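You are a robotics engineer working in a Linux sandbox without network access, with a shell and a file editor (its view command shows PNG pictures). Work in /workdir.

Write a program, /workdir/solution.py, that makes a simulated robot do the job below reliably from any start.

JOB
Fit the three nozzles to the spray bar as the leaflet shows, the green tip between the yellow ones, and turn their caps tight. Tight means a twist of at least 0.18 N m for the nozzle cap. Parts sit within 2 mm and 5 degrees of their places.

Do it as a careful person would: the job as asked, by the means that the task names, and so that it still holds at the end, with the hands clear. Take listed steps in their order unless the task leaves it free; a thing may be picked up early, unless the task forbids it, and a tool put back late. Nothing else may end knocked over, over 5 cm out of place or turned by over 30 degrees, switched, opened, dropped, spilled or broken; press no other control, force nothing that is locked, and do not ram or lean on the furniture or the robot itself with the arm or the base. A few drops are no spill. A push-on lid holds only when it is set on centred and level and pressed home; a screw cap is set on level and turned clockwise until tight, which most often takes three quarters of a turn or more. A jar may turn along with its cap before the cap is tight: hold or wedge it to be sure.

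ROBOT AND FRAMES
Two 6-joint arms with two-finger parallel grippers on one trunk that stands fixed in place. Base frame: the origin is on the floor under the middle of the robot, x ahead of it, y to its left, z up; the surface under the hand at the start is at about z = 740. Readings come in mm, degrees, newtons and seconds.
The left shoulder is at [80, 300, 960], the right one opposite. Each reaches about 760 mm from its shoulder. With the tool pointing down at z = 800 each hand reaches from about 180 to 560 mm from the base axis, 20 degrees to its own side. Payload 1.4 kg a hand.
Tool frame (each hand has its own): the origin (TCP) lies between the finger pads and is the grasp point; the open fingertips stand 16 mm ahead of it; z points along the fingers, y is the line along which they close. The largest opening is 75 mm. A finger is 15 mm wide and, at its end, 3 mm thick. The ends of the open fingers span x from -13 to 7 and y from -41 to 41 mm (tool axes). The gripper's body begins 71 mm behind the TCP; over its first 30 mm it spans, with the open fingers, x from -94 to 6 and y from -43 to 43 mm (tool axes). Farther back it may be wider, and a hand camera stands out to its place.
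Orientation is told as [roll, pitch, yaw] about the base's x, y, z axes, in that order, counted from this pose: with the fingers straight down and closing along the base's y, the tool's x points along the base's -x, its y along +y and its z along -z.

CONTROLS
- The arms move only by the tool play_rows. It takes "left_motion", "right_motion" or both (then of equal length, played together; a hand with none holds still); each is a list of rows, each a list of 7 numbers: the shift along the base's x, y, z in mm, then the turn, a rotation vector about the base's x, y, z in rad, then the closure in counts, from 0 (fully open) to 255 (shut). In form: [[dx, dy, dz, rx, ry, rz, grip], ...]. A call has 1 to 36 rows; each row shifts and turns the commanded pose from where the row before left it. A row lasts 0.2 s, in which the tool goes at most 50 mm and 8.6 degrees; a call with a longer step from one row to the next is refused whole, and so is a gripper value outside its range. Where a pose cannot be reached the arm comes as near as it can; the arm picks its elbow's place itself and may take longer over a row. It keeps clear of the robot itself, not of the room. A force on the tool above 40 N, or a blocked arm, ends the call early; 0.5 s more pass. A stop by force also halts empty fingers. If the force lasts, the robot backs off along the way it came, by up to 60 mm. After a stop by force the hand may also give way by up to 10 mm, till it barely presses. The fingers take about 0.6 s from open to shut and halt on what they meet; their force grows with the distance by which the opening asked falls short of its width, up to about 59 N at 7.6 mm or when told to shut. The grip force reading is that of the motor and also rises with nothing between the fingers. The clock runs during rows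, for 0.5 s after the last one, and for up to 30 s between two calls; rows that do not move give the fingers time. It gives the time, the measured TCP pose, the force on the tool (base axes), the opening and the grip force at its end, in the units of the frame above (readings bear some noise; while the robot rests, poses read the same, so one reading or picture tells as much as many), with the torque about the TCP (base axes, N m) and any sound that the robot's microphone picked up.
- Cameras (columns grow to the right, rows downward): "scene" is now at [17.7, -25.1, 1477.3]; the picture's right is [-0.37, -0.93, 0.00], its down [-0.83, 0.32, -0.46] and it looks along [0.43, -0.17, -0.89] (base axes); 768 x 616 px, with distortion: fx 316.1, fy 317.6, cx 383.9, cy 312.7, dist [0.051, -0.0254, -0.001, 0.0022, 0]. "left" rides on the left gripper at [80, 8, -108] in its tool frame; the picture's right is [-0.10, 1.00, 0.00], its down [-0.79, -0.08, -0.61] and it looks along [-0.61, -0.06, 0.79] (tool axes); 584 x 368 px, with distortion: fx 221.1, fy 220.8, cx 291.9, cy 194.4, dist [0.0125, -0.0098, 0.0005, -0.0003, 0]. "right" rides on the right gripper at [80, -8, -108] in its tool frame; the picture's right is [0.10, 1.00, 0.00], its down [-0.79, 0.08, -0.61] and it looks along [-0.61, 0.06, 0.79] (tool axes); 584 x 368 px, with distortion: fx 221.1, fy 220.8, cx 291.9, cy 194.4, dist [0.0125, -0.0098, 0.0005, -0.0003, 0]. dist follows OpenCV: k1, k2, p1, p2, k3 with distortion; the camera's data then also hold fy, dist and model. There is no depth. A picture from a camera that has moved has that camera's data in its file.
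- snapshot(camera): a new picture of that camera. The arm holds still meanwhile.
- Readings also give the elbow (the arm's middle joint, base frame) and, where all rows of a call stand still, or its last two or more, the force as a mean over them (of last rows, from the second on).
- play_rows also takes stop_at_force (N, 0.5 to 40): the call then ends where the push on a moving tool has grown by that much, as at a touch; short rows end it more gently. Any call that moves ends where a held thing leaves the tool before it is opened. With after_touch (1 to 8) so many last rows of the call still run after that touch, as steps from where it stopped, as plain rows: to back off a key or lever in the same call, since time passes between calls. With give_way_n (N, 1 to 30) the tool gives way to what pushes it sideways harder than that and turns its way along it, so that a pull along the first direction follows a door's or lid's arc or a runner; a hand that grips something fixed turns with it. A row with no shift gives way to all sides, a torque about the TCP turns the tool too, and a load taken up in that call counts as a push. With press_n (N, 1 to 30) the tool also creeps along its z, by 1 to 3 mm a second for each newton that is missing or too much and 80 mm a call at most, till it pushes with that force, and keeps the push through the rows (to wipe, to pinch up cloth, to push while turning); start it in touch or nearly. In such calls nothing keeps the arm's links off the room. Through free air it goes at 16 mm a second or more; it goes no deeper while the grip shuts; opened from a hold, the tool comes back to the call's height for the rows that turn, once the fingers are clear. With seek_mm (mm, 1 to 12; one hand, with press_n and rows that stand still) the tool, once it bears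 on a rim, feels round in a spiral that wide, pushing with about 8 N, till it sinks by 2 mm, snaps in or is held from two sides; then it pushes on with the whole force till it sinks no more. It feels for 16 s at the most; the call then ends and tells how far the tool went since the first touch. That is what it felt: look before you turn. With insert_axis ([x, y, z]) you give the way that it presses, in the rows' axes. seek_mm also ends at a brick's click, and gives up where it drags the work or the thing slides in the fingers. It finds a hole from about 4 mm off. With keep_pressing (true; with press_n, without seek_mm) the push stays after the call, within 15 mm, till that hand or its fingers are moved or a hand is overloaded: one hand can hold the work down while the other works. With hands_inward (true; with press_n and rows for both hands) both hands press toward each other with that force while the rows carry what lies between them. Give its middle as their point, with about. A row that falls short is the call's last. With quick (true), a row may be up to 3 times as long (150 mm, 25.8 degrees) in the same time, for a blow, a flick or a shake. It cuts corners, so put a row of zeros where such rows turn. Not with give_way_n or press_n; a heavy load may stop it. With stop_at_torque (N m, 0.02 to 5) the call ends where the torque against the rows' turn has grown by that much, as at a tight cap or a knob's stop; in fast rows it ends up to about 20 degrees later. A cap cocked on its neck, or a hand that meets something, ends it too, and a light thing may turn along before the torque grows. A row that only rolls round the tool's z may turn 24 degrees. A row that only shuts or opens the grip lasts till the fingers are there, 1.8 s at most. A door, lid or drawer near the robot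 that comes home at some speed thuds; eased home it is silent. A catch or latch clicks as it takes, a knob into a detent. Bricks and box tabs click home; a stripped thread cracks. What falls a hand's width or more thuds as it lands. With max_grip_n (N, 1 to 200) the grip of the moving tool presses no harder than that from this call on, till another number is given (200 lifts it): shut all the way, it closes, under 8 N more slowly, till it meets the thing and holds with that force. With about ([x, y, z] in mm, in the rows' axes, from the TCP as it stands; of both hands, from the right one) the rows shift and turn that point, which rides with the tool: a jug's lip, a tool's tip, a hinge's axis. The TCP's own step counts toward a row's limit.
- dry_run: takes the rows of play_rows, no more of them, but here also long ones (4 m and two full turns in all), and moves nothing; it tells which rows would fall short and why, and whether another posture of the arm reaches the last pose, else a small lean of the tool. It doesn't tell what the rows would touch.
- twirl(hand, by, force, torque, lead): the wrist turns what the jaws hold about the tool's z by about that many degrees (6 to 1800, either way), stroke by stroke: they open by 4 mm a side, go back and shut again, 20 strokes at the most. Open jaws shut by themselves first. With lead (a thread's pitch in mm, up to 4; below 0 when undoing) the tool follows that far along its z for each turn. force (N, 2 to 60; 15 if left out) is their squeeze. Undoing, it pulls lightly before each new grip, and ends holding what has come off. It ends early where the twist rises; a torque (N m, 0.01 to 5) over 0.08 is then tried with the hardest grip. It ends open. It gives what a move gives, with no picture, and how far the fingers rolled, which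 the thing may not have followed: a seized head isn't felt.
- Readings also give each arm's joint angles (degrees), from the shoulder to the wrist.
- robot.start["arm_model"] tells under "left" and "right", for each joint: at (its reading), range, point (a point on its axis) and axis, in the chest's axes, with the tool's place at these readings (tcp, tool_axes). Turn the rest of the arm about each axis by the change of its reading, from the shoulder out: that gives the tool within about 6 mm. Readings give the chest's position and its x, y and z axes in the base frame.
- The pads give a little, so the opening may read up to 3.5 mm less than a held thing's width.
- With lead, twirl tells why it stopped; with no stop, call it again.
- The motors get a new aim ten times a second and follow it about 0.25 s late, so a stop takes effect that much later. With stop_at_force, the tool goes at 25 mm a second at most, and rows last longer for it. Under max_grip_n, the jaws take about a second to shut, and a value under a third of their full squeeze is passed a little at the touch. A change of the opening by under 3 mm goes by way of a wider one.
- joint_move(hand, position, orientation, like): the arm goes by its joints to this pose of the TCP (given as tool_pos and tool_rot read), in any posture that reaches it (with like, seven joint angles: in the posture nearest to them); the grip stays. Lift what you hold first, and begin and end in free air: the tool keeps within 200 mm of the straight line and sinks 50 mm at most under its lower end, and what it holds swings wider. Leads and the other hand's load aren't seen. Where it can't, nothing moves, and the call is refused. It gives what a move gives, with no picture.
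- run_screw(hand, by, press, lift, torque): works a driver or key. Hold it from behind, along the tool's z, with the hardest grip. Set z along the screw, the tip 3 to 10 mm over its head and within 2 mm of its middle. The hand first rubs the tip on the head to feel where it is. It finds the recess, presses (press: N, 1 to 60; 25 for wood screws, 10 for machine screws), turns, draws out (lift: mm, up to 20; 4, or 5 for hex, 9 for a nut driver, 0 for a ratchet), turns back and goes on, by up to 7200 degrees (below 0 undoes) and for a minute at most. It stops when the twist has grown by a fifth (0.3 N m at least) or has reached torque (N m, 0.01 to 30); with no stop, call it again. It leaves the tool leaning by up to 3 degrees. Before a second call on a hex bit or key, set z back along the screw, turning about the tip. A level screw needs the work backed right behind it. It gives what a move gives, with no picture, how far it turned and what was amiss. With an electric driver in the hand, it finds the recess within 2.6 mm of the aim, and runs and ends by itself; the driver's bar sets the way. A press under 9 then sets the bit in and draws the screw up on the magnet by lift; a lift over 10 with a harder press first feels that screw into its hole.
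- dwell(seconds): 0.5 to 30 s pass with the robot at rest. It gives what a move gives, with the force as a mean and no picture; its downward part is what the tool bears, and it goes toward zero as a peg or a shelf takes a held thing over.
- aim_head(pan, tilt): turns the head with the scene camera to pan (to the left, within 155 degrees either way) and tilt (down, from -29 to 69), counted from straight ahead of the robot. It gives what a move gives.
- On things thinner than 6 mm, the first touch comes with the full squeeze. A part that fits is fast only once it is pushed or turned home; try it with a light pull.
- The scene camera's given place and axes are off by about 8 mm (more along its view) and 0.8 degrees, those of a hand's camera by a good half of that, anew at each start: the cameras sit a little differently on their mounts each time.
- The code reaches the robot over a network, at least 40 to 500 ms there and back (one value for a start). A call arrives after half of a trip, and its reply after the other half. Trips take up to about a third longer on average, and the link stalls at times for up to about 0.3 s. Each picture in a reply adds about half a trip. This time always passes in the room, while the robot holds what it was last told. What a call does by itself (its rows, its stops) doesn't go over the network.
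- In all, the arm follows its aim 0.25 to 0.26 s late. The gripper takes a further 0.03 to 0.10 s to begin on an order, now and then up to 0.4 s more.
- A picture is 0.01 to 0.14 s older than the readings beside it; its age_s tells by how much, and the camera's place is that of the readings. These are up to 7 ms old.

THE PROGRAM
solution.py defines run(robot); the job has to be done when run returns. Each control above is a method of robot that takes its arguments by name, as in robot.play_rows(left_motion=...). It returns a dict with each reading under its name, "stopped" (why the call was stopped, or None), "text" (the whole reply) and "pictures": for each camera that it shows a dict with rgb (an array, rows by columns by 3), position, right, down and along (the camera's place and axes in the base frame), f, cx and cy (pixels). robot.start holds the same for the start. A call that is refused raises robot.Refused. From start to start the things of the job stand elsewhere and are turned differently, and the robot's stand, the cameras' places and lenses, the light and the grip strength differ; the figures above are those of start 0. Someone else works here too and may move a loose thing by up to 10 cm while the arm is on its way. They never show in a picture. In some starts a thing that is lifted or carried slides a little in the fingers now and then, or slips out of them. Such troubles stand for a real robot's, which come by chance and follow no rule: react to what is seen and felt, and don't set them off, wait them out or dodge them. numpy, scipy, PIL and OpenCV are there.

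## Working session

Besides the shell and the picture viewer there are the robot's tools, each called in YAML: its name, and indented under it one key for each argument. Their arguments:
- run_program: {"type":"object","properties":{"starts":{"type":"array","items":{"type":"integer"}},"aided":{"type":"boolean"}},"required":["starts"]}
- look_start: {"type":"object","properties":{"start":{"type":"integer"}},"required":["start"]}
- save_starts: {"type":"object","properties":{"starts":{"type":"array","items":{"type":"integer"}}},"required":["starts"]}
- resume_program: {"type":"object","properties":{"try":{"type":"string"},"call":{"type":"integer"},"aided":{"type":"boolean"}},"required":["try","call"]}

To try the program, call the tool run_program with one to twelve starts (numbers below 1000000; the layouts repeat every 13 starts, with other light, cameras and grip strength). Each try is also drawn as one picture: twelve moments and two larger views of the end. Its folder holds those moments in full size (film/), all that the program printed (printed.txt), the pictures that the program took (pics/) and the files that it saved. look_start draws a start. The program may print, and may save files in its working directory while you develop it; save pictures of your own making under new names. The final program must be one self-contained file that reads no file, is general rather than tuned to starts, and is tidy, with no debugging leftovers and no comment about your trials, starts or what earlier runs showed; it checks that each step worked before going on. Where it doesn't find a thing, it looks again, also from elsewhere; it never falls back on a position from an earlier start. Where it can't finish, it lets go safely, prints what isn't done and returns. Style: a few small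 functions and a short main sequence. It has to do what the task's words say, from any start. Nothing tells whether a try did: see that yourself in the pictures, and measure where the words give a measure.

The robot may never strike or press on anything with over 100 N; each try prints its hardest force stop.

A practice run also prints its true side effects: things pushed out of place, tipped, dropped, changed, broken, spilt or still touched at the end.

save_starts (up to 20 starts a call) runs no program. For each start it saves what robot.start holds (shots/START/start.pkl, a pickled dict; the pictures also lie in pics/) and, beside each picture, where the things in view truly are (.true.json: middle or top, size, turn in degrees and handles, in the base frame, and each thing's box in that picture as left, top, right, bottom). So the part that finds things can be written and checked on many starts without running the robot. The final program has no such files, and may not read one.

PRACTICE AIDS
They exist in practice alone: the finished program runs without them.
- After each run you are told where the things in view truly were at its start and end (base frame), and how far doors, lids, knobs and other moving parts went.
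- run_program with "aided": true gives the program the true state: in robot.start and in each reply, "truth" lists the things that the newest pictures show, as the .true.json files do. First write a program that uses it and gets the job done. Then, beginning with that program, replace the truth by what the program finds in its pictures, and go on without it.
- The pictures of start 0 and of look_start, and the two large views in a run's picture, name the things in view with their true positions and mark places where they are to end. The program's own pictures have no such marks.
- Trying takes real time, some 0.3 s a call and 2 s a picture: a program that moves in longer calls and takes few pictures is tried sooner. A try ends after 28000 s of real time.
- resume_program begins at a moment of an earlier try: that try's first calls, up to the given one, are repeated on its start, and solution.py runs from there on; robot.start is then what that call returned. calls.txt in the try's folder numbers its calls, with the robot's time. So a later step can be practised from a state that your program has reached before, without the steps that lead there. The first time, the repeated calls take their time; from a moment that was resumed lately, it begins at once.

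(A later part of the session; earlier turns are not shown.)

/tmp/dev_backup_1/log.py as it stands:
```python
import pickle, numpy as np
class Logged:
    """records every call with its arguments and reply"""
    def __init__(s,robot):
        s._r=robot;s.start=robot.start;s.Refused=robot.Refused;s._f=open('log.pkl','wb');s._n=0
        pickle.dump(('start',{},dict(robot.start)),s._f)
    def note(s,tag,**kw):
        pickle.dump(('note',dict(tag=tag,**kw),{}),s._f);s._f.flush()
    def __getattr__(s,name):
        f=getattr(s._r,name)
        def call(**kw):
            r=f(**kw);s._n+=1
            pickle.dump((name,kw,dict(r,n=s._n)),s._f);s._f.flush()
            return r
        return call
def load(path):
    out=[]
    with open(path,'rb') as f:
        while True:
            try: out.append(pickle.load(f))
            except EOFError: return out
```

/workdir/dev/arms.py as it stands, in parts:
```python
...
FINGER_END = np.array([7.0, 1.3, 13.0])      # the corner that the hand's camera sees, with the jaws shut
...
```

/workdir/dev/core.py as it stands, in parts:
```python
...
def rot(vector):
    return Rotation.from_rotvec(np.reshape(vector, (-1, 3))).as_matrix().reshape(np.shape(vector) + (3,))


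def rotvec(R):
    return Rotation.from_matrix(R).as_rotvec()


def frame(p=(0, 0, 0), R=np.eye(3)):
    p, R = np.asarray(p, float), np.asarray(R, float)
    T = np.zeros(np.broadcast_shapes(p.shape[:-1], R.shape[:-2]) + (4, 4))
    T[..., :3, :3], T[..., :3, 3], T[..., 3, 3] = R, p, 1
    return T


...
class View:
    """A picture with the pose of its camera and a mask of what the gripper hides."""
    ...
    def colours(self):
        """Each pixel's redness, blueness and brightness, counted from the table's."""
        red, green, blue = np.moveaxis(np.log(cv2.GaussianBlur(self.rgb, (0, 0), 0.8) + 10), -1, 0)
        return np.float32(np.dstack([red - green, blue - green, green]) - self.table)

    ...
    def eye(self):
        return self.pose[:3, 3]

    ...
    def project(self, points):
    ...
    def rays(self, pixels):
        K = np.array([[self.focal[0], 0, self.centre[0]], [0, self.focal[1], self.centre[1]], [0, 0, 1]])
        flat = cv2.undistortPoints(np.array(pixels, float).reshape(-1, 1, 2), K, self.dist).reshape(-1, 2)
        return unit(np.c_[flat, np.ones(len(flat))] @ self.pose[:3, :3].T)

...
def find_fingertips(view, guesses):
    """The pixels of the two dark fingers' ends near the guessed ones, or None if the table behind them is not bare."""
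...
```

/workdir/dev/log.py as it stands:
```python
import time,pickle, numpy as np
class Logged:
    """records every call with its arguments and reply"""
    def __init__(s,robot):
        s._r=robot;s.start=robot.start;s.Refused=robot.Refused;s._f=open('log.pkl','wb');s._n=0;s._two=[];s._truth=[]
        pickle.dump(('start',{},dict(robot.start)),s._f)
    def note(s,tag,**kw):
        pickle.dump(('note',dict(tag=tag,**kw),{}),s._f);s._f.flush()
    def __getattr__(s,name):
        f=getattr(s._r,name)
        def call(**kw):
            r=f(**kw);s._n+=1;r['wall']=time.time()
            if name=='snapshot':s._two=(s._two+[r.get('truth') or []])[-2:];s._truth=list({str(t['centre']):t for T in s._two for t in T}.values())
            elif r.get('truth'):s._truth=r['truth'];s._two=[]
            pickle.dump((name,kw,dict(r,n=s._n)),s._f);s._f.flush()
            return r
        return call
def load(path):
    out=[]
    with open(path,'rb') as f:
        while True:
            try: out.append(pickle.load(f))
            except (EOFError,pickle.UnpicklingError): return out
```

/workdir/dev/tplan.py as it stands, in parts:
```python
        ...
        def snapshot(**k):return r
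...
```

View /workdir/z.png

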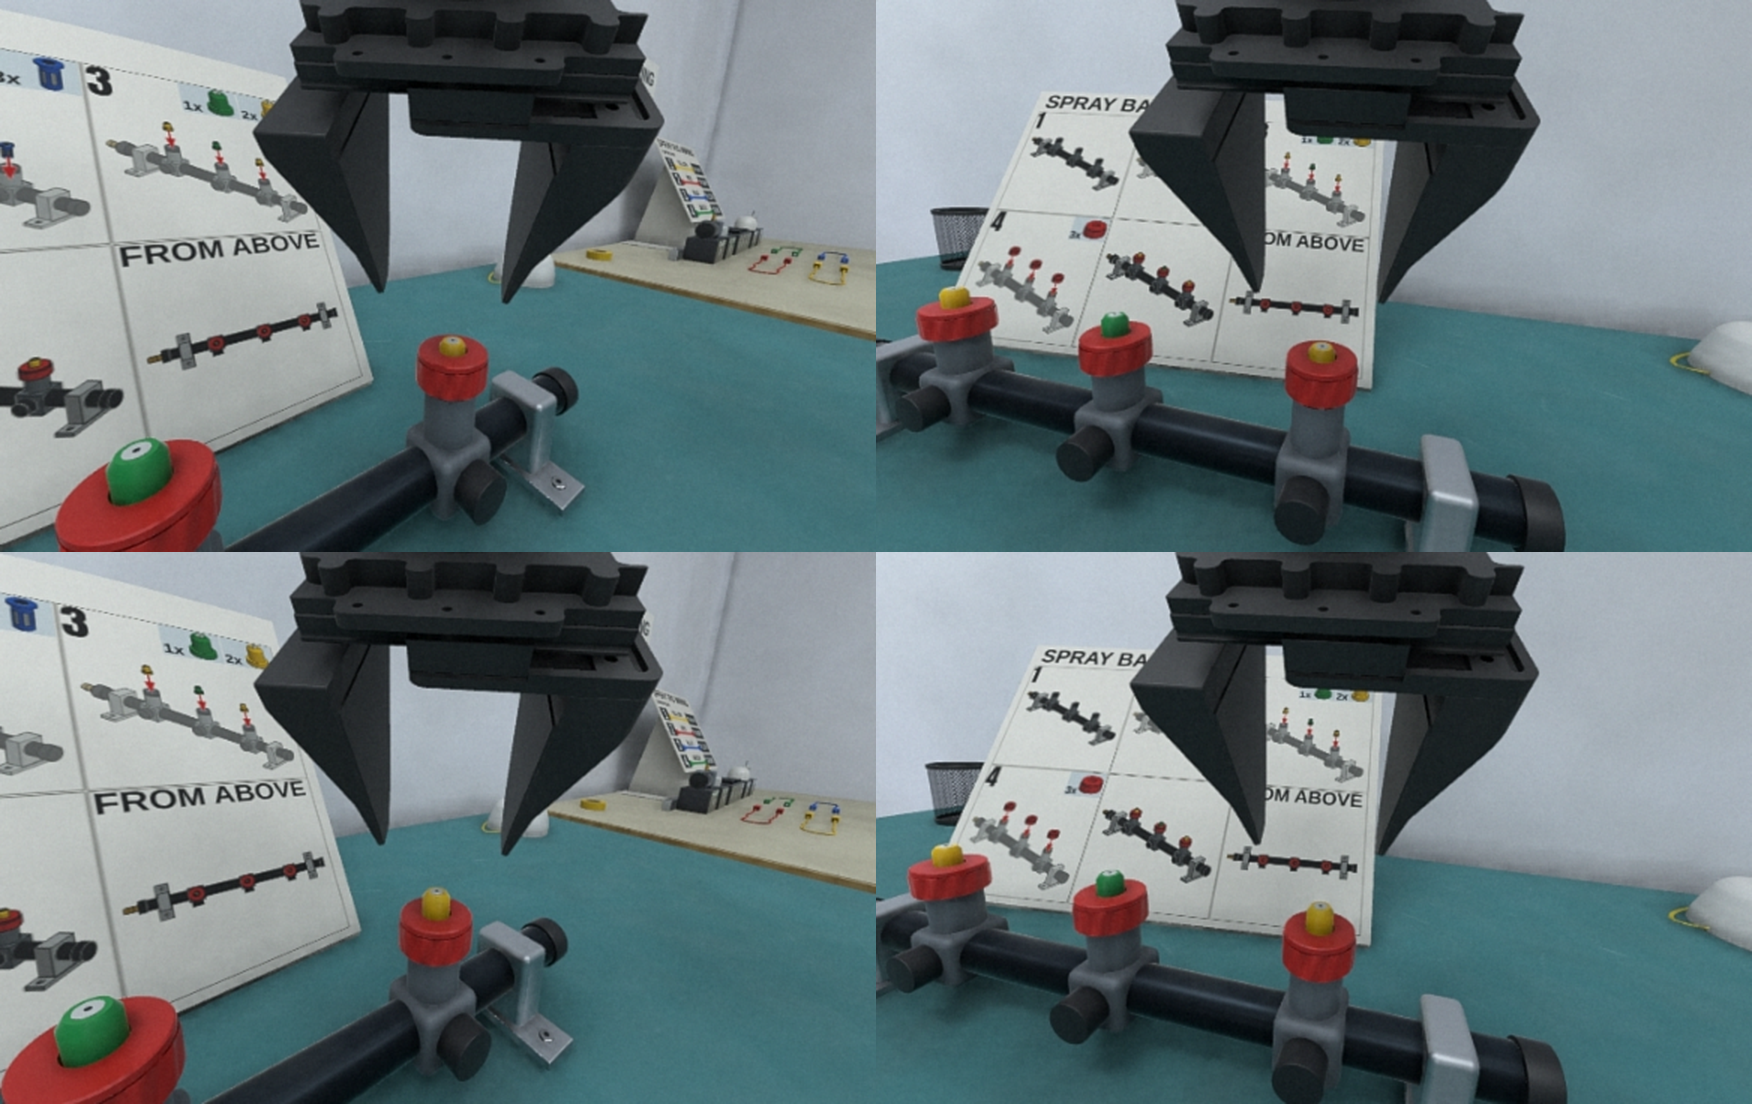

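run_program:
  starts: [212,313,314,315,316,317,318,319,320,321,322,323]

```text
start 212: the program ran to its end; ended at 1222 s after 630 calls; force stops 0; side effects: none; picture: runs/030_start212/film.png
truly, at the start (base frame, mm): blue strainer middle [627.0, 8.0, 753.0], turned 45.0 degrees; yellow nozzle tip middle [353.0, 98.0, 757.0], turned -155.0 degrees; blue strainer middle [512.0, 285.0, 753.0], turned -42.0 degrees; green nozzle tip middle [414.0, 331.0, 749.0], turned -85.0 degrees; blue strainer middle [580.0, -37.0, 753.0], turned -22.0 degrees; yellow nozzle tip middle [360.0, 45.0, 757.0], turned -10.0 degrees; nozzle cap middle [429.0, -427.0, 748.0], turned 22.0 degrees; nozzle cap middle [369.0, -491.0, 748.0], turned 12.0 degrees; nozzle cap middle [532.0, -402.0, 748.0], turned -95.0 degrees; nozzle parts holder middle [372.0, 124.0, 749.0], turned -74.0 degrees
truly, at the end (base frame, mm): yellow nozzle tip middle [540.0, 10.0, 829.0], turned 179.0 degrees; green nozzle tip middle [540.0, -100.0, 829.0], turned -124.0 degrees; yellow nozzle tip middle [540.0, -210.0, 829.0], turned -49.0 degrees; nozzle cap middle [540.0, -100.0, 821.0], turned 43.0 degrees; nozzle cap middle [540.0, -210.0, 821.0], turned 23.0 degrees; nozzle cap middle [540.0, 10.0, 821.0], turned -75.0 degrees
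All three nozzles are fitted and tight.

start 313: the program ran to its end; ended at 1433 s after 712 calls; force stops 0; side effects: none; picture: runs/030_start313/film.png
truly, at the start (base frame, mm): blue strainer middle [689.0, 301.0, 753.0], turned 129.0 degrees; yellow nozzle tip middle [461.0, 157.0, 747.0], turned -179.0 degrees; blue strainer middle [380.0, 144.0, 753.0], turned 99.0 degrees; green nozzle tip middle [458.0, 305.0, 757.0], turned -92.0 degrees; blue strainer middle [359.0, -10.0, 753.0], turned -107.0 degrees; yellow nozzle tip middle [492.0, 136.0, 749.0], turned -103.0 degrees; nozzle cap middle [371.0, -334.0, 748.0], turned -83.0 degrees; nozzle cap middle [511.0, -586.0, 748.0], turned 126.0 degrees; nozzle cap middle [458.0, -293.0, 748.0], turned 6.0 degrees; nozzle parts holder middle [488.0, 254.0, 749.0], turned -92.0 degrees
truly, at the end (base frame, mm): yellow nozzle tip middle [540.0, 10.0, 829.0], turned -161.0 degrees; green nozzle tip middle [540.0, -100.0, 829.0], turned -132.0 degrees; yellow nozzle tip middle [540.0, -210.0, 829.0], turned -132.0 degrees; nozzle cap middle [540.0, -100.0, 821.0], turned -80.0 degrees; nozzle cap middle [540.0, -210.0, 821.0], turned 151.0 degrees; nozzle cap middle [540.0, 10.0, 821.0], turned 17.0 degrees; nozzle parts holder middle [488.0, 254.0, 749.0], turned -92.0 degrees
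Setback: the fingers missed the yellow tip
All three nozzles are fitted and tight.

start 314: the program ran to its end; ended at 1282 s after 694 calls; force stops 0; side effects: none; picture: runs/030_start314/film.png
truly, at the start (base frame, mm): blue strainer middle [480.0, 185.0, 753.0], turned -137.0 degrees; yellow nozzle tip middle [581.0, 293.0, 757.0], turned -62.0 degrees; blue strainer middle [663.0, 396.0, 747.0], turned 124.0 degrees; green nozzle tip middle [397.0, 308.0, 749.0], turned 110.0 degrees; blue strainer middle [444.0, 138.0, 753.0], turned 169.0 degrees; yellow nozzle tip middle [604.0, 249.0, 757.0], turned -62.0 degrees; nozzle cap middle [384.0, -278.0, 748.0], turned -95.0 degrees; nozzle cap middle [442.0, -409.0, 748.0], turned -5.0 degrees; nozzle cap middle [470.0, -251.0, 748.0], turned -108.0 degrees; spray bar leaflet middle [716.0, -133.0, 873.0], turned -97.0 degrees
truly, at the end (base frame, mm): yellow nozzle tip middle [540.0, 60.0, 829.0], turned -85.0 degrees; green nozzle tip middle [540.0, -50.0, 829.0], turned 70.0 degrees; yellow nozzle tip middle [540.0, -160.0, 829.0], turned -106.0 degrees; nozzle cap middle [540.0, -50.0, 821.0], turned -98.0 degrees; nozzle cap middle [540.0, -160.0, 821.0], turned 2.0 degrees; nozzle cap middle [540.0, 60.0, 821.0], turned -98.0 degrees; nozzle parts holder middle [608.0, 309.0, 749.0], turned -62.0 degrees
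All three nozzles are fitted and tight.

start 315: the program ran to its end; ended at 1171 s after 624 calls; force stops 0; side effects: none; picture: runs/030_start315/film.png
truly, at the start (base frame, mm): blue strainer middle [491.0, -55.0, 753.0], turned 43.0 degrees; yellow nozzle tip middle [562.0, 206.0, 757.0], turned -93.0 degrees; blue strainer middle [686.0, 26.0, 753.0], turned -42.0 degrees; green nozzle tip middle [379.0, 170.0, 749.0], turned -147.0 degrees; blue strainer middle [474.0, -132.0, 753.0], turned -155.0 degrees; yellow nozzle tip middle [493.0, -15.0, 749.0], turned -91.0 degrees; nozzle cap middle [397.0, -440.0, 748.0], turned -97.0 degrees; nozzle cap middle [609.0, -596.0, 748.0], turned -124.0 degrees; nozzle cap middle [458.0, -362.0, 748.0], turned 81.0 degrees; nozzle parts holder middle [594.0, 204.0, 749.0], turned -93.0 degrees; spray bar leaflet middle [710.0, -286.0, 873.0], turned -82.0 degrees
truly, at the end (base frame, mm): yellow nozzle tip middle [540.0, -40.0, 829.0], turned -115.0 degrees; green nozzle tip middle [540.0, -150.0, 829.0], turned 176.0 degrees; yellow nozzle tip middle [540.0, -260.0, 829.0], turned -108.0 degrees; nozzle cap middle [540.0, -150.0, 821.0], turned -87.0 degrees; nozzle cap middle [540.0, -260.0, 821.0], turned -106.0 degrees; nozzle cap middle [540.0, -40.0, 821.0], turned 94.0 degrees
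All three nozzles are fitted and tight.

start 316: the program ran to its end; ended at 1457 s after 753 calls; force stops 0; side effects: none; picture: runs/030_start316/film.png
truly, at the start (base frame, mm): blue strainer middle [627.0, 8.0, 753.0], turned 45.0 degrees; yellow nozzle tip middle [353.0, 98.0, 757.0], turned -155.0 degrees; blue strainer middle [512.0, 285.0, 753.0], turned -42.0 degrees; green nozzle tip middle [414.0, 331.0, 749.0], turned -85.0 degrees; blue strainer middle [580.0, -37.0, 753.0], turned -22.0 degrees; yellow nozzle tip middle [360.0, 45.0, 757.0], turned -10.0 degrees; nozzle cap middle [429.0, -427.0, 748.0], turned 22.0 degrees; nozzle cap middle [369.0, -491.0, 748.0], turned 12.0 degrees; nozzle cap middle [532.0, -402.0, 748.0], turned -95.0 degrees; nozzle parts holder middle [372.0, 124.0, 749.0], turned -74.0 degrees
truly, at the end (base frame, mm): yellow nozzle tip middle [540.0, 9.0, 829.0], turned 180.0 degrees; green nozzle tip middle [540.0, -100.0, 829.0], turned -125.0 degrees; yellow nozzle tip middle [540.0, -210.0, 829.0], turned -50.0 degrees; nozzle cap middle [540.0, -100.0, 821.0], turned 40.0 degrees; nozzle cap middle [540.0, -210.0, 821.0], turned 23.0 degrees; nozzle cap middle [540.0, 10.0, 821.0], turned -73.0 degrees
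Setback: the blue strainer does not go in
All three nozzles are fitted and tight.

start 317: the program ran to its end; ended at 1202 s after 657 calls; force stops 0; side effects: none; picture: runs/030_start317/film.png
truly, at the start (base frame, mm): blue strainer middle [507.0, 160.0, 759.0], turned -177.0 degrees; yellow nozzle tip middle [362.0, 246.0, 757.0], turned -87.0 degrees; blue strainer middle [400.0, 111.0, 753.0], turned 164.0 degrees; green nozzle tip middle [363.0, 444.0, 749.0], turned 89.0 degrees; blue strainer middle [506.0, 47.0, 753.0], turned -171.0 degrees; yellow nozzle tip middle [349.0, 186.0, 759.0], turned 60.0 degrees; nozzle cap middle [377.0, -248.0, 748.0], turned -15.0 degrees; nozzle cap middle [385.0, -381.0, 748.0], turned 27.0 degrees; nozzle cap middle [452.0, -195.0, 748.0], turned 18.0 degrees; nozzle parts holder middle [394.0, 248.0, 749.0], turned -87.0 degrees; spray bar leaflet middle [715.0, -102.0, 873.0], turned -84.0 degrees
truly, at the end (base frame, mm): yellow nozzle tip middle [540.0, 110.0, 829.0], turned -106.0 degrees; green nozzle tip middle [539.0, 0.0, 829.0], turned 36.0 degrees; yellow nozzle tip middle [540.0, -110.0, 829.0], turned 21.0 degrees; nozzle cap middle [540.0, 0.0, 821.0], turned -14.0 degrees; nozzle cap middle [540.0, -110.0, 821.0], turned 36.0 degrees; nozzle cap middle [540.0, 110.0, 821.0], turned 26.0 degrees; nozzle parts holder middle [394.0, 248.0, 749.0], turned -87.0 degrees
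All three nozzles are fitted and tight.

start 318: the program ran to its end; ended at 1216 s after 643 calls; force stops 0; side effects: none; picture: runs/030_start318/film.png
truly, at the start (base frame, mm): blue strainer middle [502.0, -27.0, 753.0], turned -96.0 degrees; yellow nozzle tip middle [536.0, 252.0, 757.0], turned -99.0 degrees; blue strainer middle [453.0, -155.0, 753.0], turned -83.0 degrees; green nozzle tip middle [382.0, 313.0, 749.0], turned 74.0 degrees; blue strainer middle [454.0, 277.0, 753.0], turned 95.0 degrees; yellow nozzle tip middle [331.0, 74.0, 749.0], turned -35.0 degrees; nozzle cap middle [369.0, -235.0, 748.0], turned -18.0 degrees; nozzle cap middle [631.0, -482.0, 748.0], turned 8.0 degrees; nozzle cap middle [623.0, -256.0, 748.0], turned -31.0 degrees; nozzle parts holder middle [568.0, 247.0, 749.0], turned -99.0 degrees
truly, at the end (base frame, mm): yellow nozzle tip middle [540.0, 10.0, 829.0], turned -124.0 degrees; green nozzle tip middle [540.0, -100.0, 829.0], turned 36.0 degrees; yellow nozzle tip middle [540.0, -210.0, 829.0], turned -81.0 degrees; nozzle cap middle [540.0, 10.0, 821.0], turned -18.0 degrees; nozzle cap middle [540.0, -210.0, 821.0], turned 17.0 degrees; nozzle cap middle [540.0, -100.0, 821.0], turned -56.0 degrees
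All three nozzles are fitted and tight.

start 319: the program ran to its end; ended at 1467 s after 659 calls; force stops 0; side effects: none; picture: runs/030_start319/film.png
truly, at the start (base frame, mm): blue strainer middle [383.0, 17.0, 753.0], turned 43.0 degrees; yellow nozzle tip middle [535.0, 341.0, 757.0], turned -108.0 degrees; blue strainer middle [311.0, 232.0, 753.0], turned 171.0 degrees; green nozzle tip middle [340.0, 363.0, 749.0], turned -122.0 degrees; blue strainer middle [480.0, -111.0, 753.0], turned -86.0 degrees; yellow nozzle tip middle [520.0, 294.0, 757.0], turned -108.0 degrees; nozzle cap middle [471.0, -285.0, 748.0], turned -101.0 degrees; nozzle cap middle [558.0, -468.0, 748.0], turned -99.0 degrees; nozzle cap middle [436.0, -378.0, 748.0], turned -116.0 degrees; nozzle parts holder middle [566.0, 331.0, 749.0], turned -108.0 degrees
truly, at the end (base frame, mm): yellow nozzle tip middle [540.0, 60.0, 829.0], turned -124.0 degrees; green nozzle tip middle [540.0, -50.0, 829.0], turned -176.0 degrees; yellow nozzle tip middle [540.0, -160.0, 829.0], turned -155.0 degrees; nozzle cap middle [540.0, 60.0, 821.0], turned -85.0 degrees; nozzle cap middle [540.0, -160.0, 821.0], turned -93.0 degrees; nozzle cap middle [540.0, -50.0, 821.0], turned -93.0 degrees; nozzle parts holder middle [566.0, 331.0, 749.0], turned -108.0 degrees
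All three nozzles are fitted and tight.

start 320: the program ran to its end; ended at 1130 s after 630 calls; force stops 0; side effects: none; picture: runs/030_start320/film.png
truly, at the start (base frame, mm): blue strainer middle [380.0, 6.0, 753.0], turned 0.0 degrees; yellow nozzle tip middle [463.0, 185.0, 757.0], turned -90.0 degrees; blue strainer middle [472.0, -112.0, 753.0], turned -83.0 degrees; green nozzle tip middle [474.0, 322.0, 749.0], turned -33.0 degrees; blue strainer middle [511.0, -74.0, 753.0], turned 28.0 degrees; yellow nozzle tip middle [343.0, -2.0, 749.0], turned -65.0 degrees; nozzle cap middle [497.0, -350.0, 748.0], turned -114.0 degrees; nozzle cap middle [481.0, -543.0, 748.0], turned 155.0 degrees; nozzle cap middle [550.0, -428.0, 748.0], turned -108.0 degrees; nozzle parts holder middle [495.0, 185.0, 749.0], turned -90.0 degrees
truly, at the end (base frame, mm): yellow nozzle tip middle [540.0, -40.0, 829.0], turned -114.0 degrees; green nozzle tip middle [540.0, -150.0, 829.0], turned -79.0 degrees; yellow nozzle tip middle [540.0, -260.0, 829.0], turned -110.0 degrees; nozzle cap middle [540.0, -40.0, 821.0], turned -140.0 degrees; nozzle cap middle [540.0, -260.0, 821.0], turned 162.0 degrees; nozzle cap middle [540.0, -150.0, 821.0], turned -107.0 degrees
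All three nozzles are fitted and tight.

start 321: the program ran to its end; ended at 1351 s after 706 calls; force stops 0; side effects: none; picture: runs/030_start321/film.png
truly, at the start (base frame, mm): blue strainer middle [471.0, 191.0, 753.0], turned -128.0 degrees; yellow nozzle tip middle [527.0, 338.0, 757.0], turned -118.0 degrees; blue strainer middle [492.0, 74.0, 753.0], turned -143.0 degrees; green nozzle tip middle [450.0, 455.0, 749.0], turned -125.0 degrees; blue strainer middle [433.0, 225.0, 753.0], turned -175.0 degrees; yellow nozzle tip middle [504.0, 293.0, 757.0], turned -118.0 degrees; nozzle cap middle [362.0, -269.0, 748.0], turned -112.0 degrees; nozzle cap middle [560.0, -416.0, 748.0], turned 70.0 degrees; nozzle cap middle [496.0, -239.0, 748.0], turned 177.0 degrees; nozzle parts holder middle [555.0, 323.0, 749.0], turned -118.0 degrees
truly, at the end (base frame, mm): yellow nozzle tip middle [540.0, 110.0, 829.0], turned -138.0 degrees; green nozzle tip middle [540.0, 0.0, 829.0], turned -180.0 degrees; yellow nozzle tip middle [540.0, -110.0, 829.0], turned -158.0 degrees; nozzle cap middle [540.0, 0.0, 821.0], turned -96.0 degrees; nozzle cap middle [540.0, -110.0, 821.0], turned 83.0 degrees; nozzle cap middle [540.0, 110.0, 821.0], turned -166.0 degrees; nozzle parts holder middle [554.0, 323.0, 749.0], turned -118.0 degrees
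Setback: the right camera does not show its fingertips
Setback: the cap is no longer where it was
All three nozzles are fitted and tight.

start 322: the program ran to its end; ended at 1536 s after 739 calls; force stops 0; side effects: none; picture: runs/030_start322/film.png
truly, at the start (base frame, mm): blue strainer middle [437.0, 244.0, 753.0], turned 50.0 degrees; yellow nozzle tip middle [493.0, 358.0, 757.0], turned -92.0 degrees; blue strainer middle [468.0, 72.0, 753.0], turned 12.0 degrees; green nozzle tip middle [519.0, 463.0, 747.0], turned -36.0 degrees; blue strainer middle [501.0, 130.0, 753.0], turned 17.0 degrees; yellow nozzle tip middle [375.0, 170.0, 749.0], turned 60.0 degrees; nozzle cap middle [417.0, -171.0, 748.0], turned 51.0 degrees; nozzle cap middle [465.0, -353.0, 748.0], turned 67.0 degrees; nozzle cap middle [637.0, -306.0, 748.0], turned 26.0 degrees; nozzle parts holder middle [525.0, 357.0, 749.0], turned -92.0 degrees; spray bar leaflet middle [717.0, -19.0, 873.0], turned -101.0 degrees
truly, at the end (base frame, mm): yellow nozzle tip middle [540.0, 110.0, 829.0], turned -123.0 degrees; green nozzle tip middle [540.0, 0.0, 829.0], turned -98.0 degrees; yellow nozzle tip middle [540.0, -110.0, 829.0], turned 30.0 degrees; nozzle cap middle [540.0, 110.0, 821.0], turned 63.0 degrees; nozzle cap middle [540.0, -110.0, 821.0], turned 74.0 degrees; nozzle cap middle [540.0, 0.0, 821.0], turned 34.0 degrees; nozzle parts holder middle [525.0, 357.0, 749.0], turned -92.0 degrees
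All three nozzles are fitted and tight.

start 323: the program ran to its end; ended at 1477 s after 728 calls; force stops 0; side effects: none; picture: runs/030_start323/film.png
truly, at the start (base frame, mm): blue strainer middle [501.0, 44.0, 753.0], turned -38.0 degrees; yellow nozzle tip middle [534.0, 424.0, 757.0], turned -105.0 degrees; blue strainer middle [436.0, 89.0, 753.0], turned 71.0 degrees; green nozzle tip middle [544.0, 529.0, 747.0], turned -6.0 degrees; blue strainer middle [607.0, 161.0, 753.0], turned 46.0 degrees; yellow nozzle tip middle [505.0, 358.0, 757.0], turned -81.0 degrees; nozzle cap middle [481.0, -109.0, 748.0], turned -104.0 degrees; nozzle cap middle [497.0, -249.0, 748.0], turned -119.0 degrees; nozzle cap middle [629.0, -211.0, 748.0], turned 176.0 degrees
truly, at the end (base frame, mm): yellow nozzle tip middle [540.0, 210.0, 829.0], turned -129.0 degrees; green nozzle tip middle [540.0, 100.0, 829.0], turned -163.0 degrees; yellow nozzle tip middle [540.0, -10.0, 829.0], turned -120.0 degrees; nozzle cap middle [540.0, 210.0, 821.0], turned -84.0 degrees; nozzle cap middle [540.0, -10.0, 821.0], turned -130.0 degrees; nozzle cap middle [540.0, 100.0, 821.0], turned -172.0 degrees; nozzle parts holder middle [564.0, 416.0, 749.0], turned -105.0 degrees
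Setback: the cap is no longer where it was
All three nozzles are fitted and tight.
```

```bash
cd /workdir; for s in 320 313; do n=$(grep aim_head runs/030_start$s/calls.txt | tail -1 | cut -d' ' -f1); echo $s last aim $n; awk -v n=$n '$1>n+18 && $1<n+62 {printf "%s:%s ", $1, substr($4,1,4)}' runs/030_start$s/calls.txt; echo; done; grep -h -A12 "== tighten" runs/028_start113/dev.txt | cut -c1-150 | head -30; grep -h "snug" runs/028_start113/dev.txt | head -40 | tr '\n' ' '
```

```text
320 last aim 385
404:play 405:play 406:snap 407:snap 408:snap 409:play 410:play 411:snap 412:snap 413:play 414:play 415:play 416:play 417:play 418:play 419:play 420:snap 421:snap 422:play 423:play 424:snap 425:snap 426:play 427:play 428:play 429:play 430:play 431:play 432:play 433:play 434:play 435:snap 436:snap 437:play 438:join 439:play 440:play 441:snap 442:play 443:snap 444:play 445:play 446:play 
313 last aim 482
501:play 502:play 503:snap 504:snap 505:snap 506:play 507:play 508:snap 509:snap 510:play 511:play 512:play 513:play 514:play 515:play 516:play 517:snap 518:snap 519:play 520:join 521:play 522:play 523:snap 524:play 525:snap 526:play 527:play 528:play 529:play 530:play 531:play 532:play 533:play 534:play 535:play 536:play 537:play 538:play 539:play 540:play 541:play 542:play 543:play 
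== tighten call 435 wall 849 cpu 76
   bar 0.96 76.72 [-1.34  3.05  1.12]
   bar 0.93 156.71 [ 0.14  2.16 -0.2 ]
   seat fit 0.75 99.0 [ 0.53 -0.38 -5.62] [0.75 0.83]
tighten left 40.0 30.0 105.0 -5.62
  stroke 32.4 104.52 0.08 [-6.5, -0.4, -0.8] False .0, 110.0, 826.0] t0 y117.0>
  stroke 32.8 104.39 0.14 [-4.5, -0.9, 0.6] False 0.0, 110.0, 826.0] t0 y12.0>
  stroke 32.8 104.58 0.08 [-9.4, 0.9, 0.2] False .0, 110.0, 825.0] t0 y-92.0>
  stroke 32.4 104.36 0.07 [-4.8, -1.0, 1.3] False .0, 110.0, 825.0] t0 y163.0>
  stroke 32.8 104.55 0.09 [-8.9, 0.8, 0.0] False 0.0, 110.0, 824.0] t0 y57.0>
  stroke 32.8 104.4 0.13 [-6.8, 0.6, -0.4] False .0, 110.0, 823.0] t0 y-47.0>
  stroke 32.6 103.89 0.14 [-5.5, 0.3, 0.0] False 0, 110.0, 823.0] t0 y-151.0>
  stroke 32.8 104.55 0.12 [-6.0, 0.9, -0.4] False .0, 110.0, 822.0] t0 y103.0>
--
== tighten call 502 wall 1018 cpu 78
   bar 0.99 120.0 [-0.88  0.43  1.83]
   bar 0.99 85.0 [-0.04 -1.33  0.73]
   seat fit 0.88 116.0 [ 0.36  0.08 -5.76] [ 0.11 -0.1 ]
tighten right 40.0 82.5 105.0 -5.76
  stroke 32.8 103.58 0.02 [-4.3, -4.5, -0.1] False 40.0, 0.0, 826.0] t0 y167.0>
  stroke 32.6 104.72 0.13 [-8.3, -7.4, -0.3] False 540.0, 0.0, 826.0] t0 y61.0>
  stroke 32.8 103.92 0.09 [-2.4, -2.4, 0.1] False 40.0, 0.0, 825.0] t0 y-43.0>
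  stroke 32.6 104.12 0.11 [-6.3, -5.3, 0.6] False 0.0, 0.0, 825.0] t0 y-147.0>
  stroke 32.6 103.96 0.09 [-5.4, -6.3, -0.1] False 40.0, 0.0, 824.0] t0 y108.0>
  stroke 32.9 103.48 0.07 [-3.3, -5.6, 0.6] False [540.0, 0.0, 824.0] t0 y4.0>
  stroke 32.4 104.0 0.05 [-5.5, -5.7, -0.8] False 0.0, 0.0, 823.0] t0 y-100.0>
  stroke 32.8 103.88 0.1 [-4.4, -5.2, -0.2] False 40.0, 0.0, 822.0] t0 y156.0>
--
== tighten call 568 wall 1209 cpu 80
   bar 0.99 75.0 [-0.74 -2.41 -0.87]
   snug 3.0 0.31    snug 6.0 0.36    snug 9.0 0.27    snug 12.0 0.49    snug 15.0 0.52    snug 18.0 0.84    snug 3.0 0.22    snug 6.0 0.36    snug 9.0 0.36    snug 12.0 0.46    snug 15.0 0.65    snug 3.0 0.26    snug 6.0 0.25    snug 9.0 0.35    snug 12.0 0.71 
```

```bash
cd /workdir; cmp solution.py dev/final_029.txt && cat > solution.py <<'EOF'
def run(robot):
    seen = {}
    for camera in ("scene", "left", "right"):
        for t in robot.snapshot(camera=camera)["truth"]:
            if "cap" in t["name"]:
                seen[t["centre"][1]] = t["centre"], t["yaw"]
    print(sorted(seen.values(), key=lambda v: -v[0][1]))
EOF
for s in 318 321; do n=$(grep aim_head runs/030_start$s/calls.txt | tail -1 | cut -d' ' -f1); echo $s last aim $n; awk -v n=$n '$1>n+28 && $1<n+62 {printf "%s:%s ", $1, substr($4,1,4)}' runs/030_start$s/calls.txt; echo; done
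```

```text
318 last aim 412
441:play 442:play 443:play 444:play 445:play 446:play 447:snap 448:snap 449:play 450:join 451:play 452:play 453:snap 454:play 455:snap 456:play 457:play 458:play 459:play 460:play 461:play 462:play 463:play 464:play 465:play 466:play 467:play 468:play 469:play 470:play 471:play 472:play 473:play 
321 last aim 471
500:play 501:play 502:play 503:play 504:play 505:play 506:play 507:play 508:snap 509:snap 510:play 511:join 512:play 513:play 514:snap 515:play 516:snap 517:play 518:play 519:play 520:play 521:play 522:play 523:play 524:play 525:play 526:play 527:play 528:play 529:play 530:play 531:play 532:play 
```

resume_program:
  try: "030_start320"
  call: 438
  aided: true

```text
start 320: the program ran to its end; ended at 685 s after 3 calls; force stops 0; side effects: none; picture: runs/031_start320/film.png
truly, at the start (base frame, mm): blue strainer middle [380.0, 6.0, 753.0], turned 0.0 degrees; yellow nozzle tip middle [463.0, 185.0, 757.0], turned -90.0 degrees; blue strainer middle [472.0, -112.0, 753.0], turned -83.0 degrees; green nozzle tip middle [474.0, 322.0, 749.0], turned -33.0 degrees; blue strainer middle [511.0, -74.0, 753.0], turned 28.0 degrees; yellow nozzle tip middle [343.0, -2.0, 749.0], turned -65.0 degrees; nozzle cap middle [497.0, -350.0, 748.0], turned -114.0 degrees; nozzle cap middle [481.0, -543.0, 748.0], turned 155.0 degrees; nozzle cap middle [550.0, -428.0, 748.0], turned -108.0 degrees; nozzle parts holder middle [495.0, 185.0, 749.0], turned -90.0 degrees
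truly, at the end (base frame, mm): yellow nozzle tip middle [540.0, -40.0, 829.0], turned -112.0 degrees; green nozzle tip middle [540.0, -150.0, 829.0], turned -78.0 degrees; yellow nozzle tip middle [540.0, -260.0, 829.0], turned -108.0 degrees; nozzle cap middle [540.0, -40.0, 827.0], turned -120.0 degrees; nozzle cap middle [540.0, -260.0, 827.0], turned -175.0 degrees; nozzle cap middle [540.0, -150.0, 827.0], turned -85.0 degrees; spray bar leaflet middle [701.0, -74.0, 873.0], turned -95.0 degrees
[([540.0, -40.0, 827.0], -120.0), ([540.0, -150.0, 827.0], -85.0), ([540.0, -260.0, 827.0], -175.0)]
```

resume_program:
  try: "030_start313"
  call: 520
  aided: true

```text
start 313: the program ran to its end; ended at 937 s after 3 calls; force stops 0; side effects: none; picture: runs/032_start313/film.png
truly, at the start (base frame, mm): blue strainer middle [689.0, 301.0, 753.0], turned 129.0 degrees; yellow nozzle tip middle [461.0, 157.0, 747.0], turned -179.0 degrees; blue strainer middle [380.0, 144.0, 753.0], turned 99.0 degrees; green nozzle tip middle [458.0, 305.0, 757.0], turned -92.0 degrees; blue strainer middle [359.0, -10.0, 753.0], turned -107.0 degrees; yellow nozzle tip middle [492.0, 136.0, 749.0], turned -103.0 degrees; nozzle cap middle [371.0, -334.0, 748.0], turned -83.0 degrees; nozzle cap middle [511.0, -586.0, 748.0], turned 126.0 degrees; nozzle cap middle [458.0, -293.0, 748.0], turned 6.0 degrees; nozzle parts holder middle [488.0, 254.0, 749.0], turned -92.0 degrees
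truly, at the end (base frame, mm): green nozzle tip middle [540.0, -100.0, 829.0], turned -130.0 degrees; yellow nozzle tip middle [540.0, -210.0, 829.0], turned -131.0 degrees; nozzle cap middle [540.0, -100.0, 827.0], turned -53.0 degrees; nozzle cap middle [540.0, -210.0, 827.0], turned 172.0 degrees; nozzle cap middle [540.0, 10.0, 827.0], turned 37.0 degrees; spray bar leaflet middle [735.0, -16.0, 873.0], turned -84.0 degrees; nozzle parts holder middle [488.0, 254.0, 749.0], turned -92.0 degrees
[([540.0, 10.0, 827.0], 37.0), ([540.0, -100.0, 827.0], -53.0), ([540.0, -210.0, 827.0], 172.0)]
```

```bash
cd /workdir; cp dev/final_029.txt solution.py; ls runs/030_start321/pics | grep png | head -50 | tr '\n' ' '; cat runs/030_start321/pics/$(ls runs/030_start321/pics | grep "right.json" | sed -n 2p); sed -n 1,100p runs/030_start321/calls.txt | awk '{printf "%s:%s ", $1, substr($4,1,4)}'; cat dev/mont.py
```

```text
000_left.png 000_right.png 000_scene.png 007_scene.png 011_left.png 013_left.png 016_left.png 018_left.png 021_left.png 023_left.png 026_left.png 028_left.png 031_left.png 033_left.png 038_right.png 041_right.png 044_right.png 047_right.png 050_right.png 053_right.png 056_right.png 059_right.png 066_scene.png 070_left.png 072_left.png 075_left.png 077_left.png 080_left.png 082_left.png 085_left.png 087_left.png 090_left.png 092_left.png 097_right.png 099_right.png 102_right.png 104_right.png 107_right.png 109_right.png 111_right.png 114_right.png 116_right.png 118_right.png 122_scene.png 125_left.png 128_left.png 131_left.png 135_left.png 138_left.png 145_right.png {"position": [180.5, -337.8, 973.4], "right": [-0.0868, 0.996, 0.0235], "down": [0.8975, 0.0679, 0.4357], "along": [0.4322, 0.0589, -0.8998], "f": 221.1, "cx": 291.9, "cy": 194.4, "fy": 220.8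, "dist": [0.0125, -0.0098, 0.0005, -0.0003, 0], "model": "radial", "age_s": 0.072}1:play 2:join 3:play 4:join 5:aim_ 6:snap 7:play 8:play 9:snap 10:play 11:snap 12:play 13:snap 14:play 15:snap 16:play 17:snap 18:play 19:snap 20:play 21:snap 22:play 23:snap 24:play 25:snap 26:play 27:snap 28:play 29:play 30:play 31:snap 32:play 33:snap 34:play 35:play 36:snap 37:play 38:snap 39:play 40:play 41:snap 42:play 43:snap 44:play 45:play 46:snap 47:play 48:snap 49:play 50:play 51:play 52:join 53:aim_ 54:snap 55:play 56:play 57:snap 58:play 59:snap 60:play 61:snap 62:play 63:snap 64:play 65:snap 66:play 67:snap 68:play 69:snap 70:play 71:snap 72:play 73:snap 74:play 75:snap 76:play 77:play 78:play 79:snap 80:play 81:snap 82:play 83:snap 84:play 85:snap 86:play 87:snap 88:play 89:snap 90:play 91:snap 92:play 93:snap 94:play 95:snap 96:play 97:snap 98:play 99:aim_ 100:snap import sys,glob
from PIL import Image, ImageDraw
def mont(files,out,cols=3,scale=1.0,crop=None):
    ims=[Image.open(f).convert('RGB') for f in files]
    if crop: ims=[i.crop(crop) for i in ims]
    ims=[i.resize((int(i.width*scale),int(i.height*scale)),Image.BICUBIC) for i in ims]
    w=max(i.width for i in ims);h=max(i.height for i in ims)
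    W=Image.new('RGB',(w*cols,h*((len(ims)+cols-1)//cols)))
    for k,(i,f) in enumerate(zip(ims,files)):
        ImageDraw.Draw(i).text((3,3),f.split('/')[-1],fill=(255,255,0))
        W.paste(i,((k%cols)*w,(k//cols)*h))
    W.save(out)
if __name__=='__main__':
    cols=int(sys.argv[1]);scale=float(sys.argv[2]);crop=None if sys.argv[3]=='-' else tuple(map(int,sys.argv[3].split(',')))
    mont(sys.argv[4:],'/workdir/z.png',cols,scale,crop)
```

```bash
cd /workdir; P=runs/030_start321/pics; python3 dev/mont.py 4 0.75 - $P/0{38,41,44,47,50,53,56,59,97,99}_right.png
```

```text
(no output)
```

View /workdir/z.png

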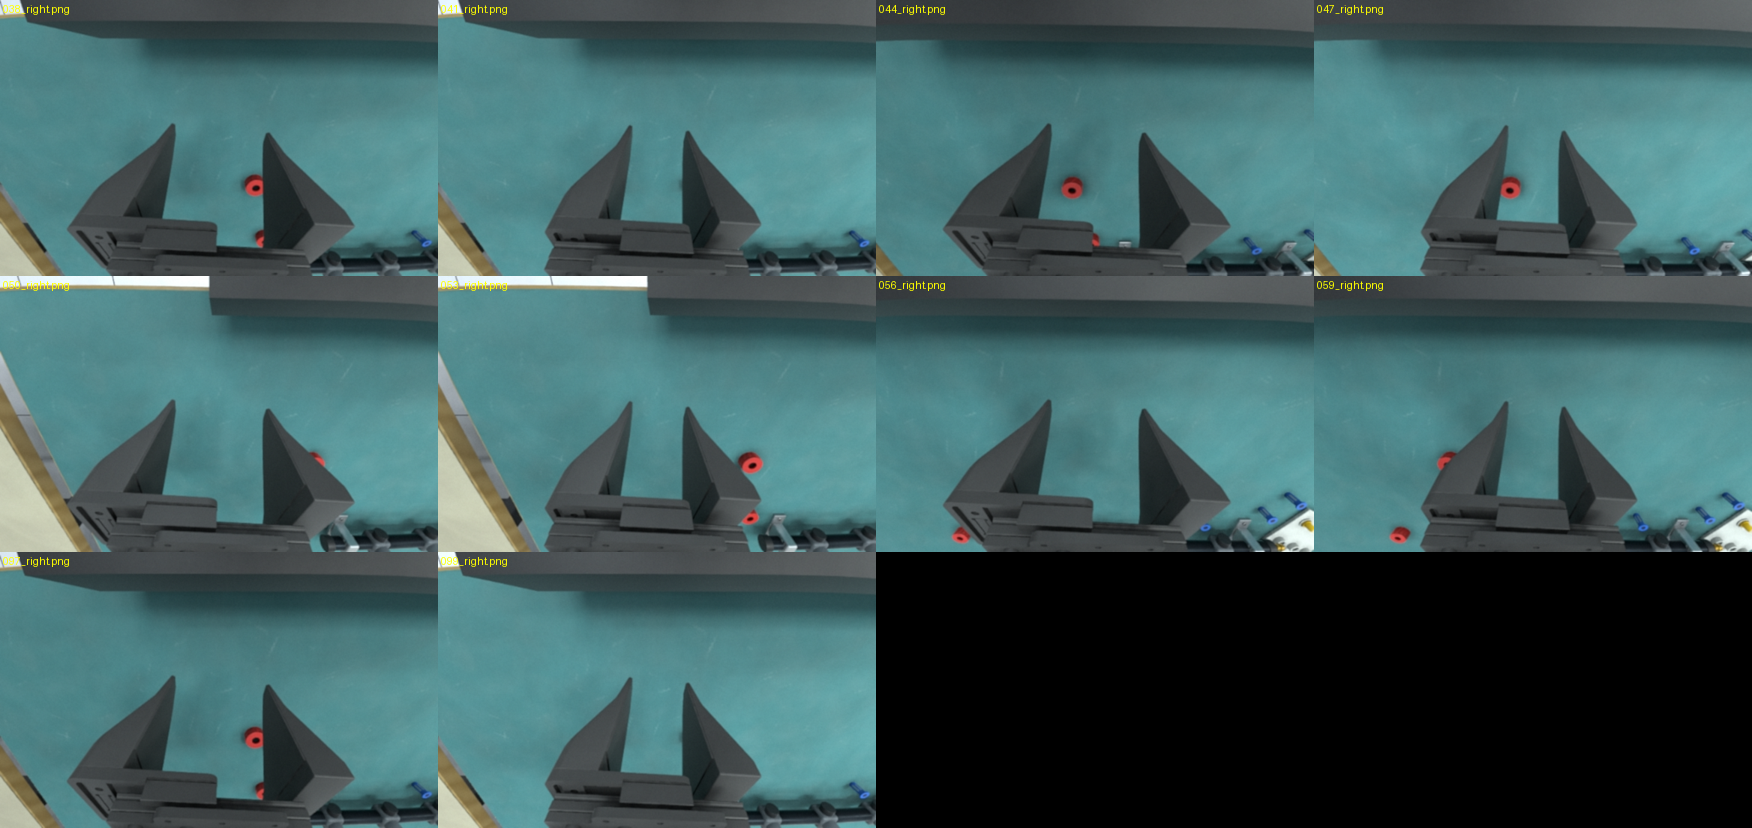

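```bash
cd /workdir/dev; cat > t14.py <<'EOF'
import glob,json,numpy as np,os
from PIL import Image
from arms import *
from log import load
def pic(f):
    d=json.load(open(f[:-3]+'json'));d['rgb']=np.array(Image.open(f).convert('RGB'));return d
def resid(files,side,ops=(75,44)):
    # camera axes in the tool frame as nominal
    s=1 if side=='left' else -1
    Rm=rot(rotvec(np.array([[-0.10*s,1.0,0],[-0.79,-0.08*s,-0.61],[-0.61,-0.06*s,0.79]]).T));mount=frame((80,8*s,-108),Rm)
    A=[];b=[];tab=np.zeros(3)
    for f,o in zip(files,ops):
        v=View(pic(f));v.pose=mount;v.table=np.median(v.colours()[110:160,200:390],(0,1))
        ends=(FINGER_END+o/2*Y)*np.array([(1,-1,1),(1,1,1)])
        px=find_fingertips(v,v.project(ends))
        if px is None:return None
        A+=[np.eye(3)-np.outer(r,r) for r in v.rays(px)];b+=[a@e for a,e in zip(A[-2:],ends)]
    A,b=np.vstack(A),np.concatenate(b);p=np.linalg.lstsq(A,b,rcond=None)[0]
    return np.abs(A@p-b).max(),p,(A@p-b).reshape(4,3)
np.set_printoptions(precision=2,suppress=True,linewidth=200)
P='../runs/030_start321/pics/%03d_right.png'
for a,b in((38,41),(44,47),(50,53),(56,59),(97,99)):
    r=resid([P%a,P%b],'right');print(a,round(r[0],2),r[1],r[2][:,:2].ravel())
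R=[]
for d in sorted(glob.glob('../runs/0[23][0189]_*')):
    if d[8:11] not in('020','021','028','029','030'):continue
    for side in('left','right'):
        fs=sorted(glob.glob(f'{d}/pics/0*_{side}.png'))[1:3]
        r=resid(fs,side) if len(fs)==2 else None
        R.append((r[0] if r else 9,d[8:],side))
R.sort(reverse=True);print([(round(a,2),b,c) for a,b,c in R[:12]]);print(np.percentile([r[0] for r in R],[10,50,90]),len(R))
EOF
python3 t14.py; grep -n -m2 '"right"\|"down"' ../start0/pics/000_left.json | cut -c1-300
```

```text
38 0.4 [  76.64   -8.72 -101.49] [ 0.26  0.1  -0.4  -0.06  0.28 -0.15 -0.15  0.11]
44 0.47 [  76.66   -8.71 -101.53] [ 0.32  0.08 -0.47 -0.07  0.33 -0.11 -0.19  0.11]
50 0.41 [  76.67   -8.76 -101.56] [ 0.16  0.06 -0.41 -0.04  0.41 -0.09 -0.15  0.07]
56 0.42 [  76.66   -8.72 -101.47] [ 0.35  0.1  -0.42 -0.08  0.25 -0.15 -0.18  0.12]
97 0.37 [  76.67   -8.73 -101.56] [ 0.24  0.08 -0.37 -0.07  0.27 -0.12 -0.14  0.11]
[(9, '020_start64', 'right'), (np.float64(0.55), '020_start57', 'right'), (np.float64(0.47), '028_start121', 'left'), (np.float64(0.43), '030_start321', 'left'), (np.float64(0.43), '028_start121', 'right'), (np.float64(0.4), '030_start321', 'right'), (np.float64(0.39), '029_start205', 'right'), (np.float64(0.39), '030_start322', 'right'), (np.float64(0.38), '020_start60', 'right'), (np.float64(0.35), '021_start66', 'left'), (np.float64(0.35), '021_start59', 'right'), (np.float64(0.34), '020_start54', 'left')]
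[0.12 0.17 0.34] 120
1:{"position": [224.5, 306.0, 1098.0], "right": [0.1093, 0.994, -0.0073], "down": [0.7836, -0.0816, 0.616], "along": [0.6117, -0.0731, -0.7878], "f": 221.1, "cx": 291.9, "cy": 194.4, "fy": 220.8, "dist": [0.0125, -0.0098, 0.0005, -0.0003, 0], "model": "radial", "age_s": 0.024}
```

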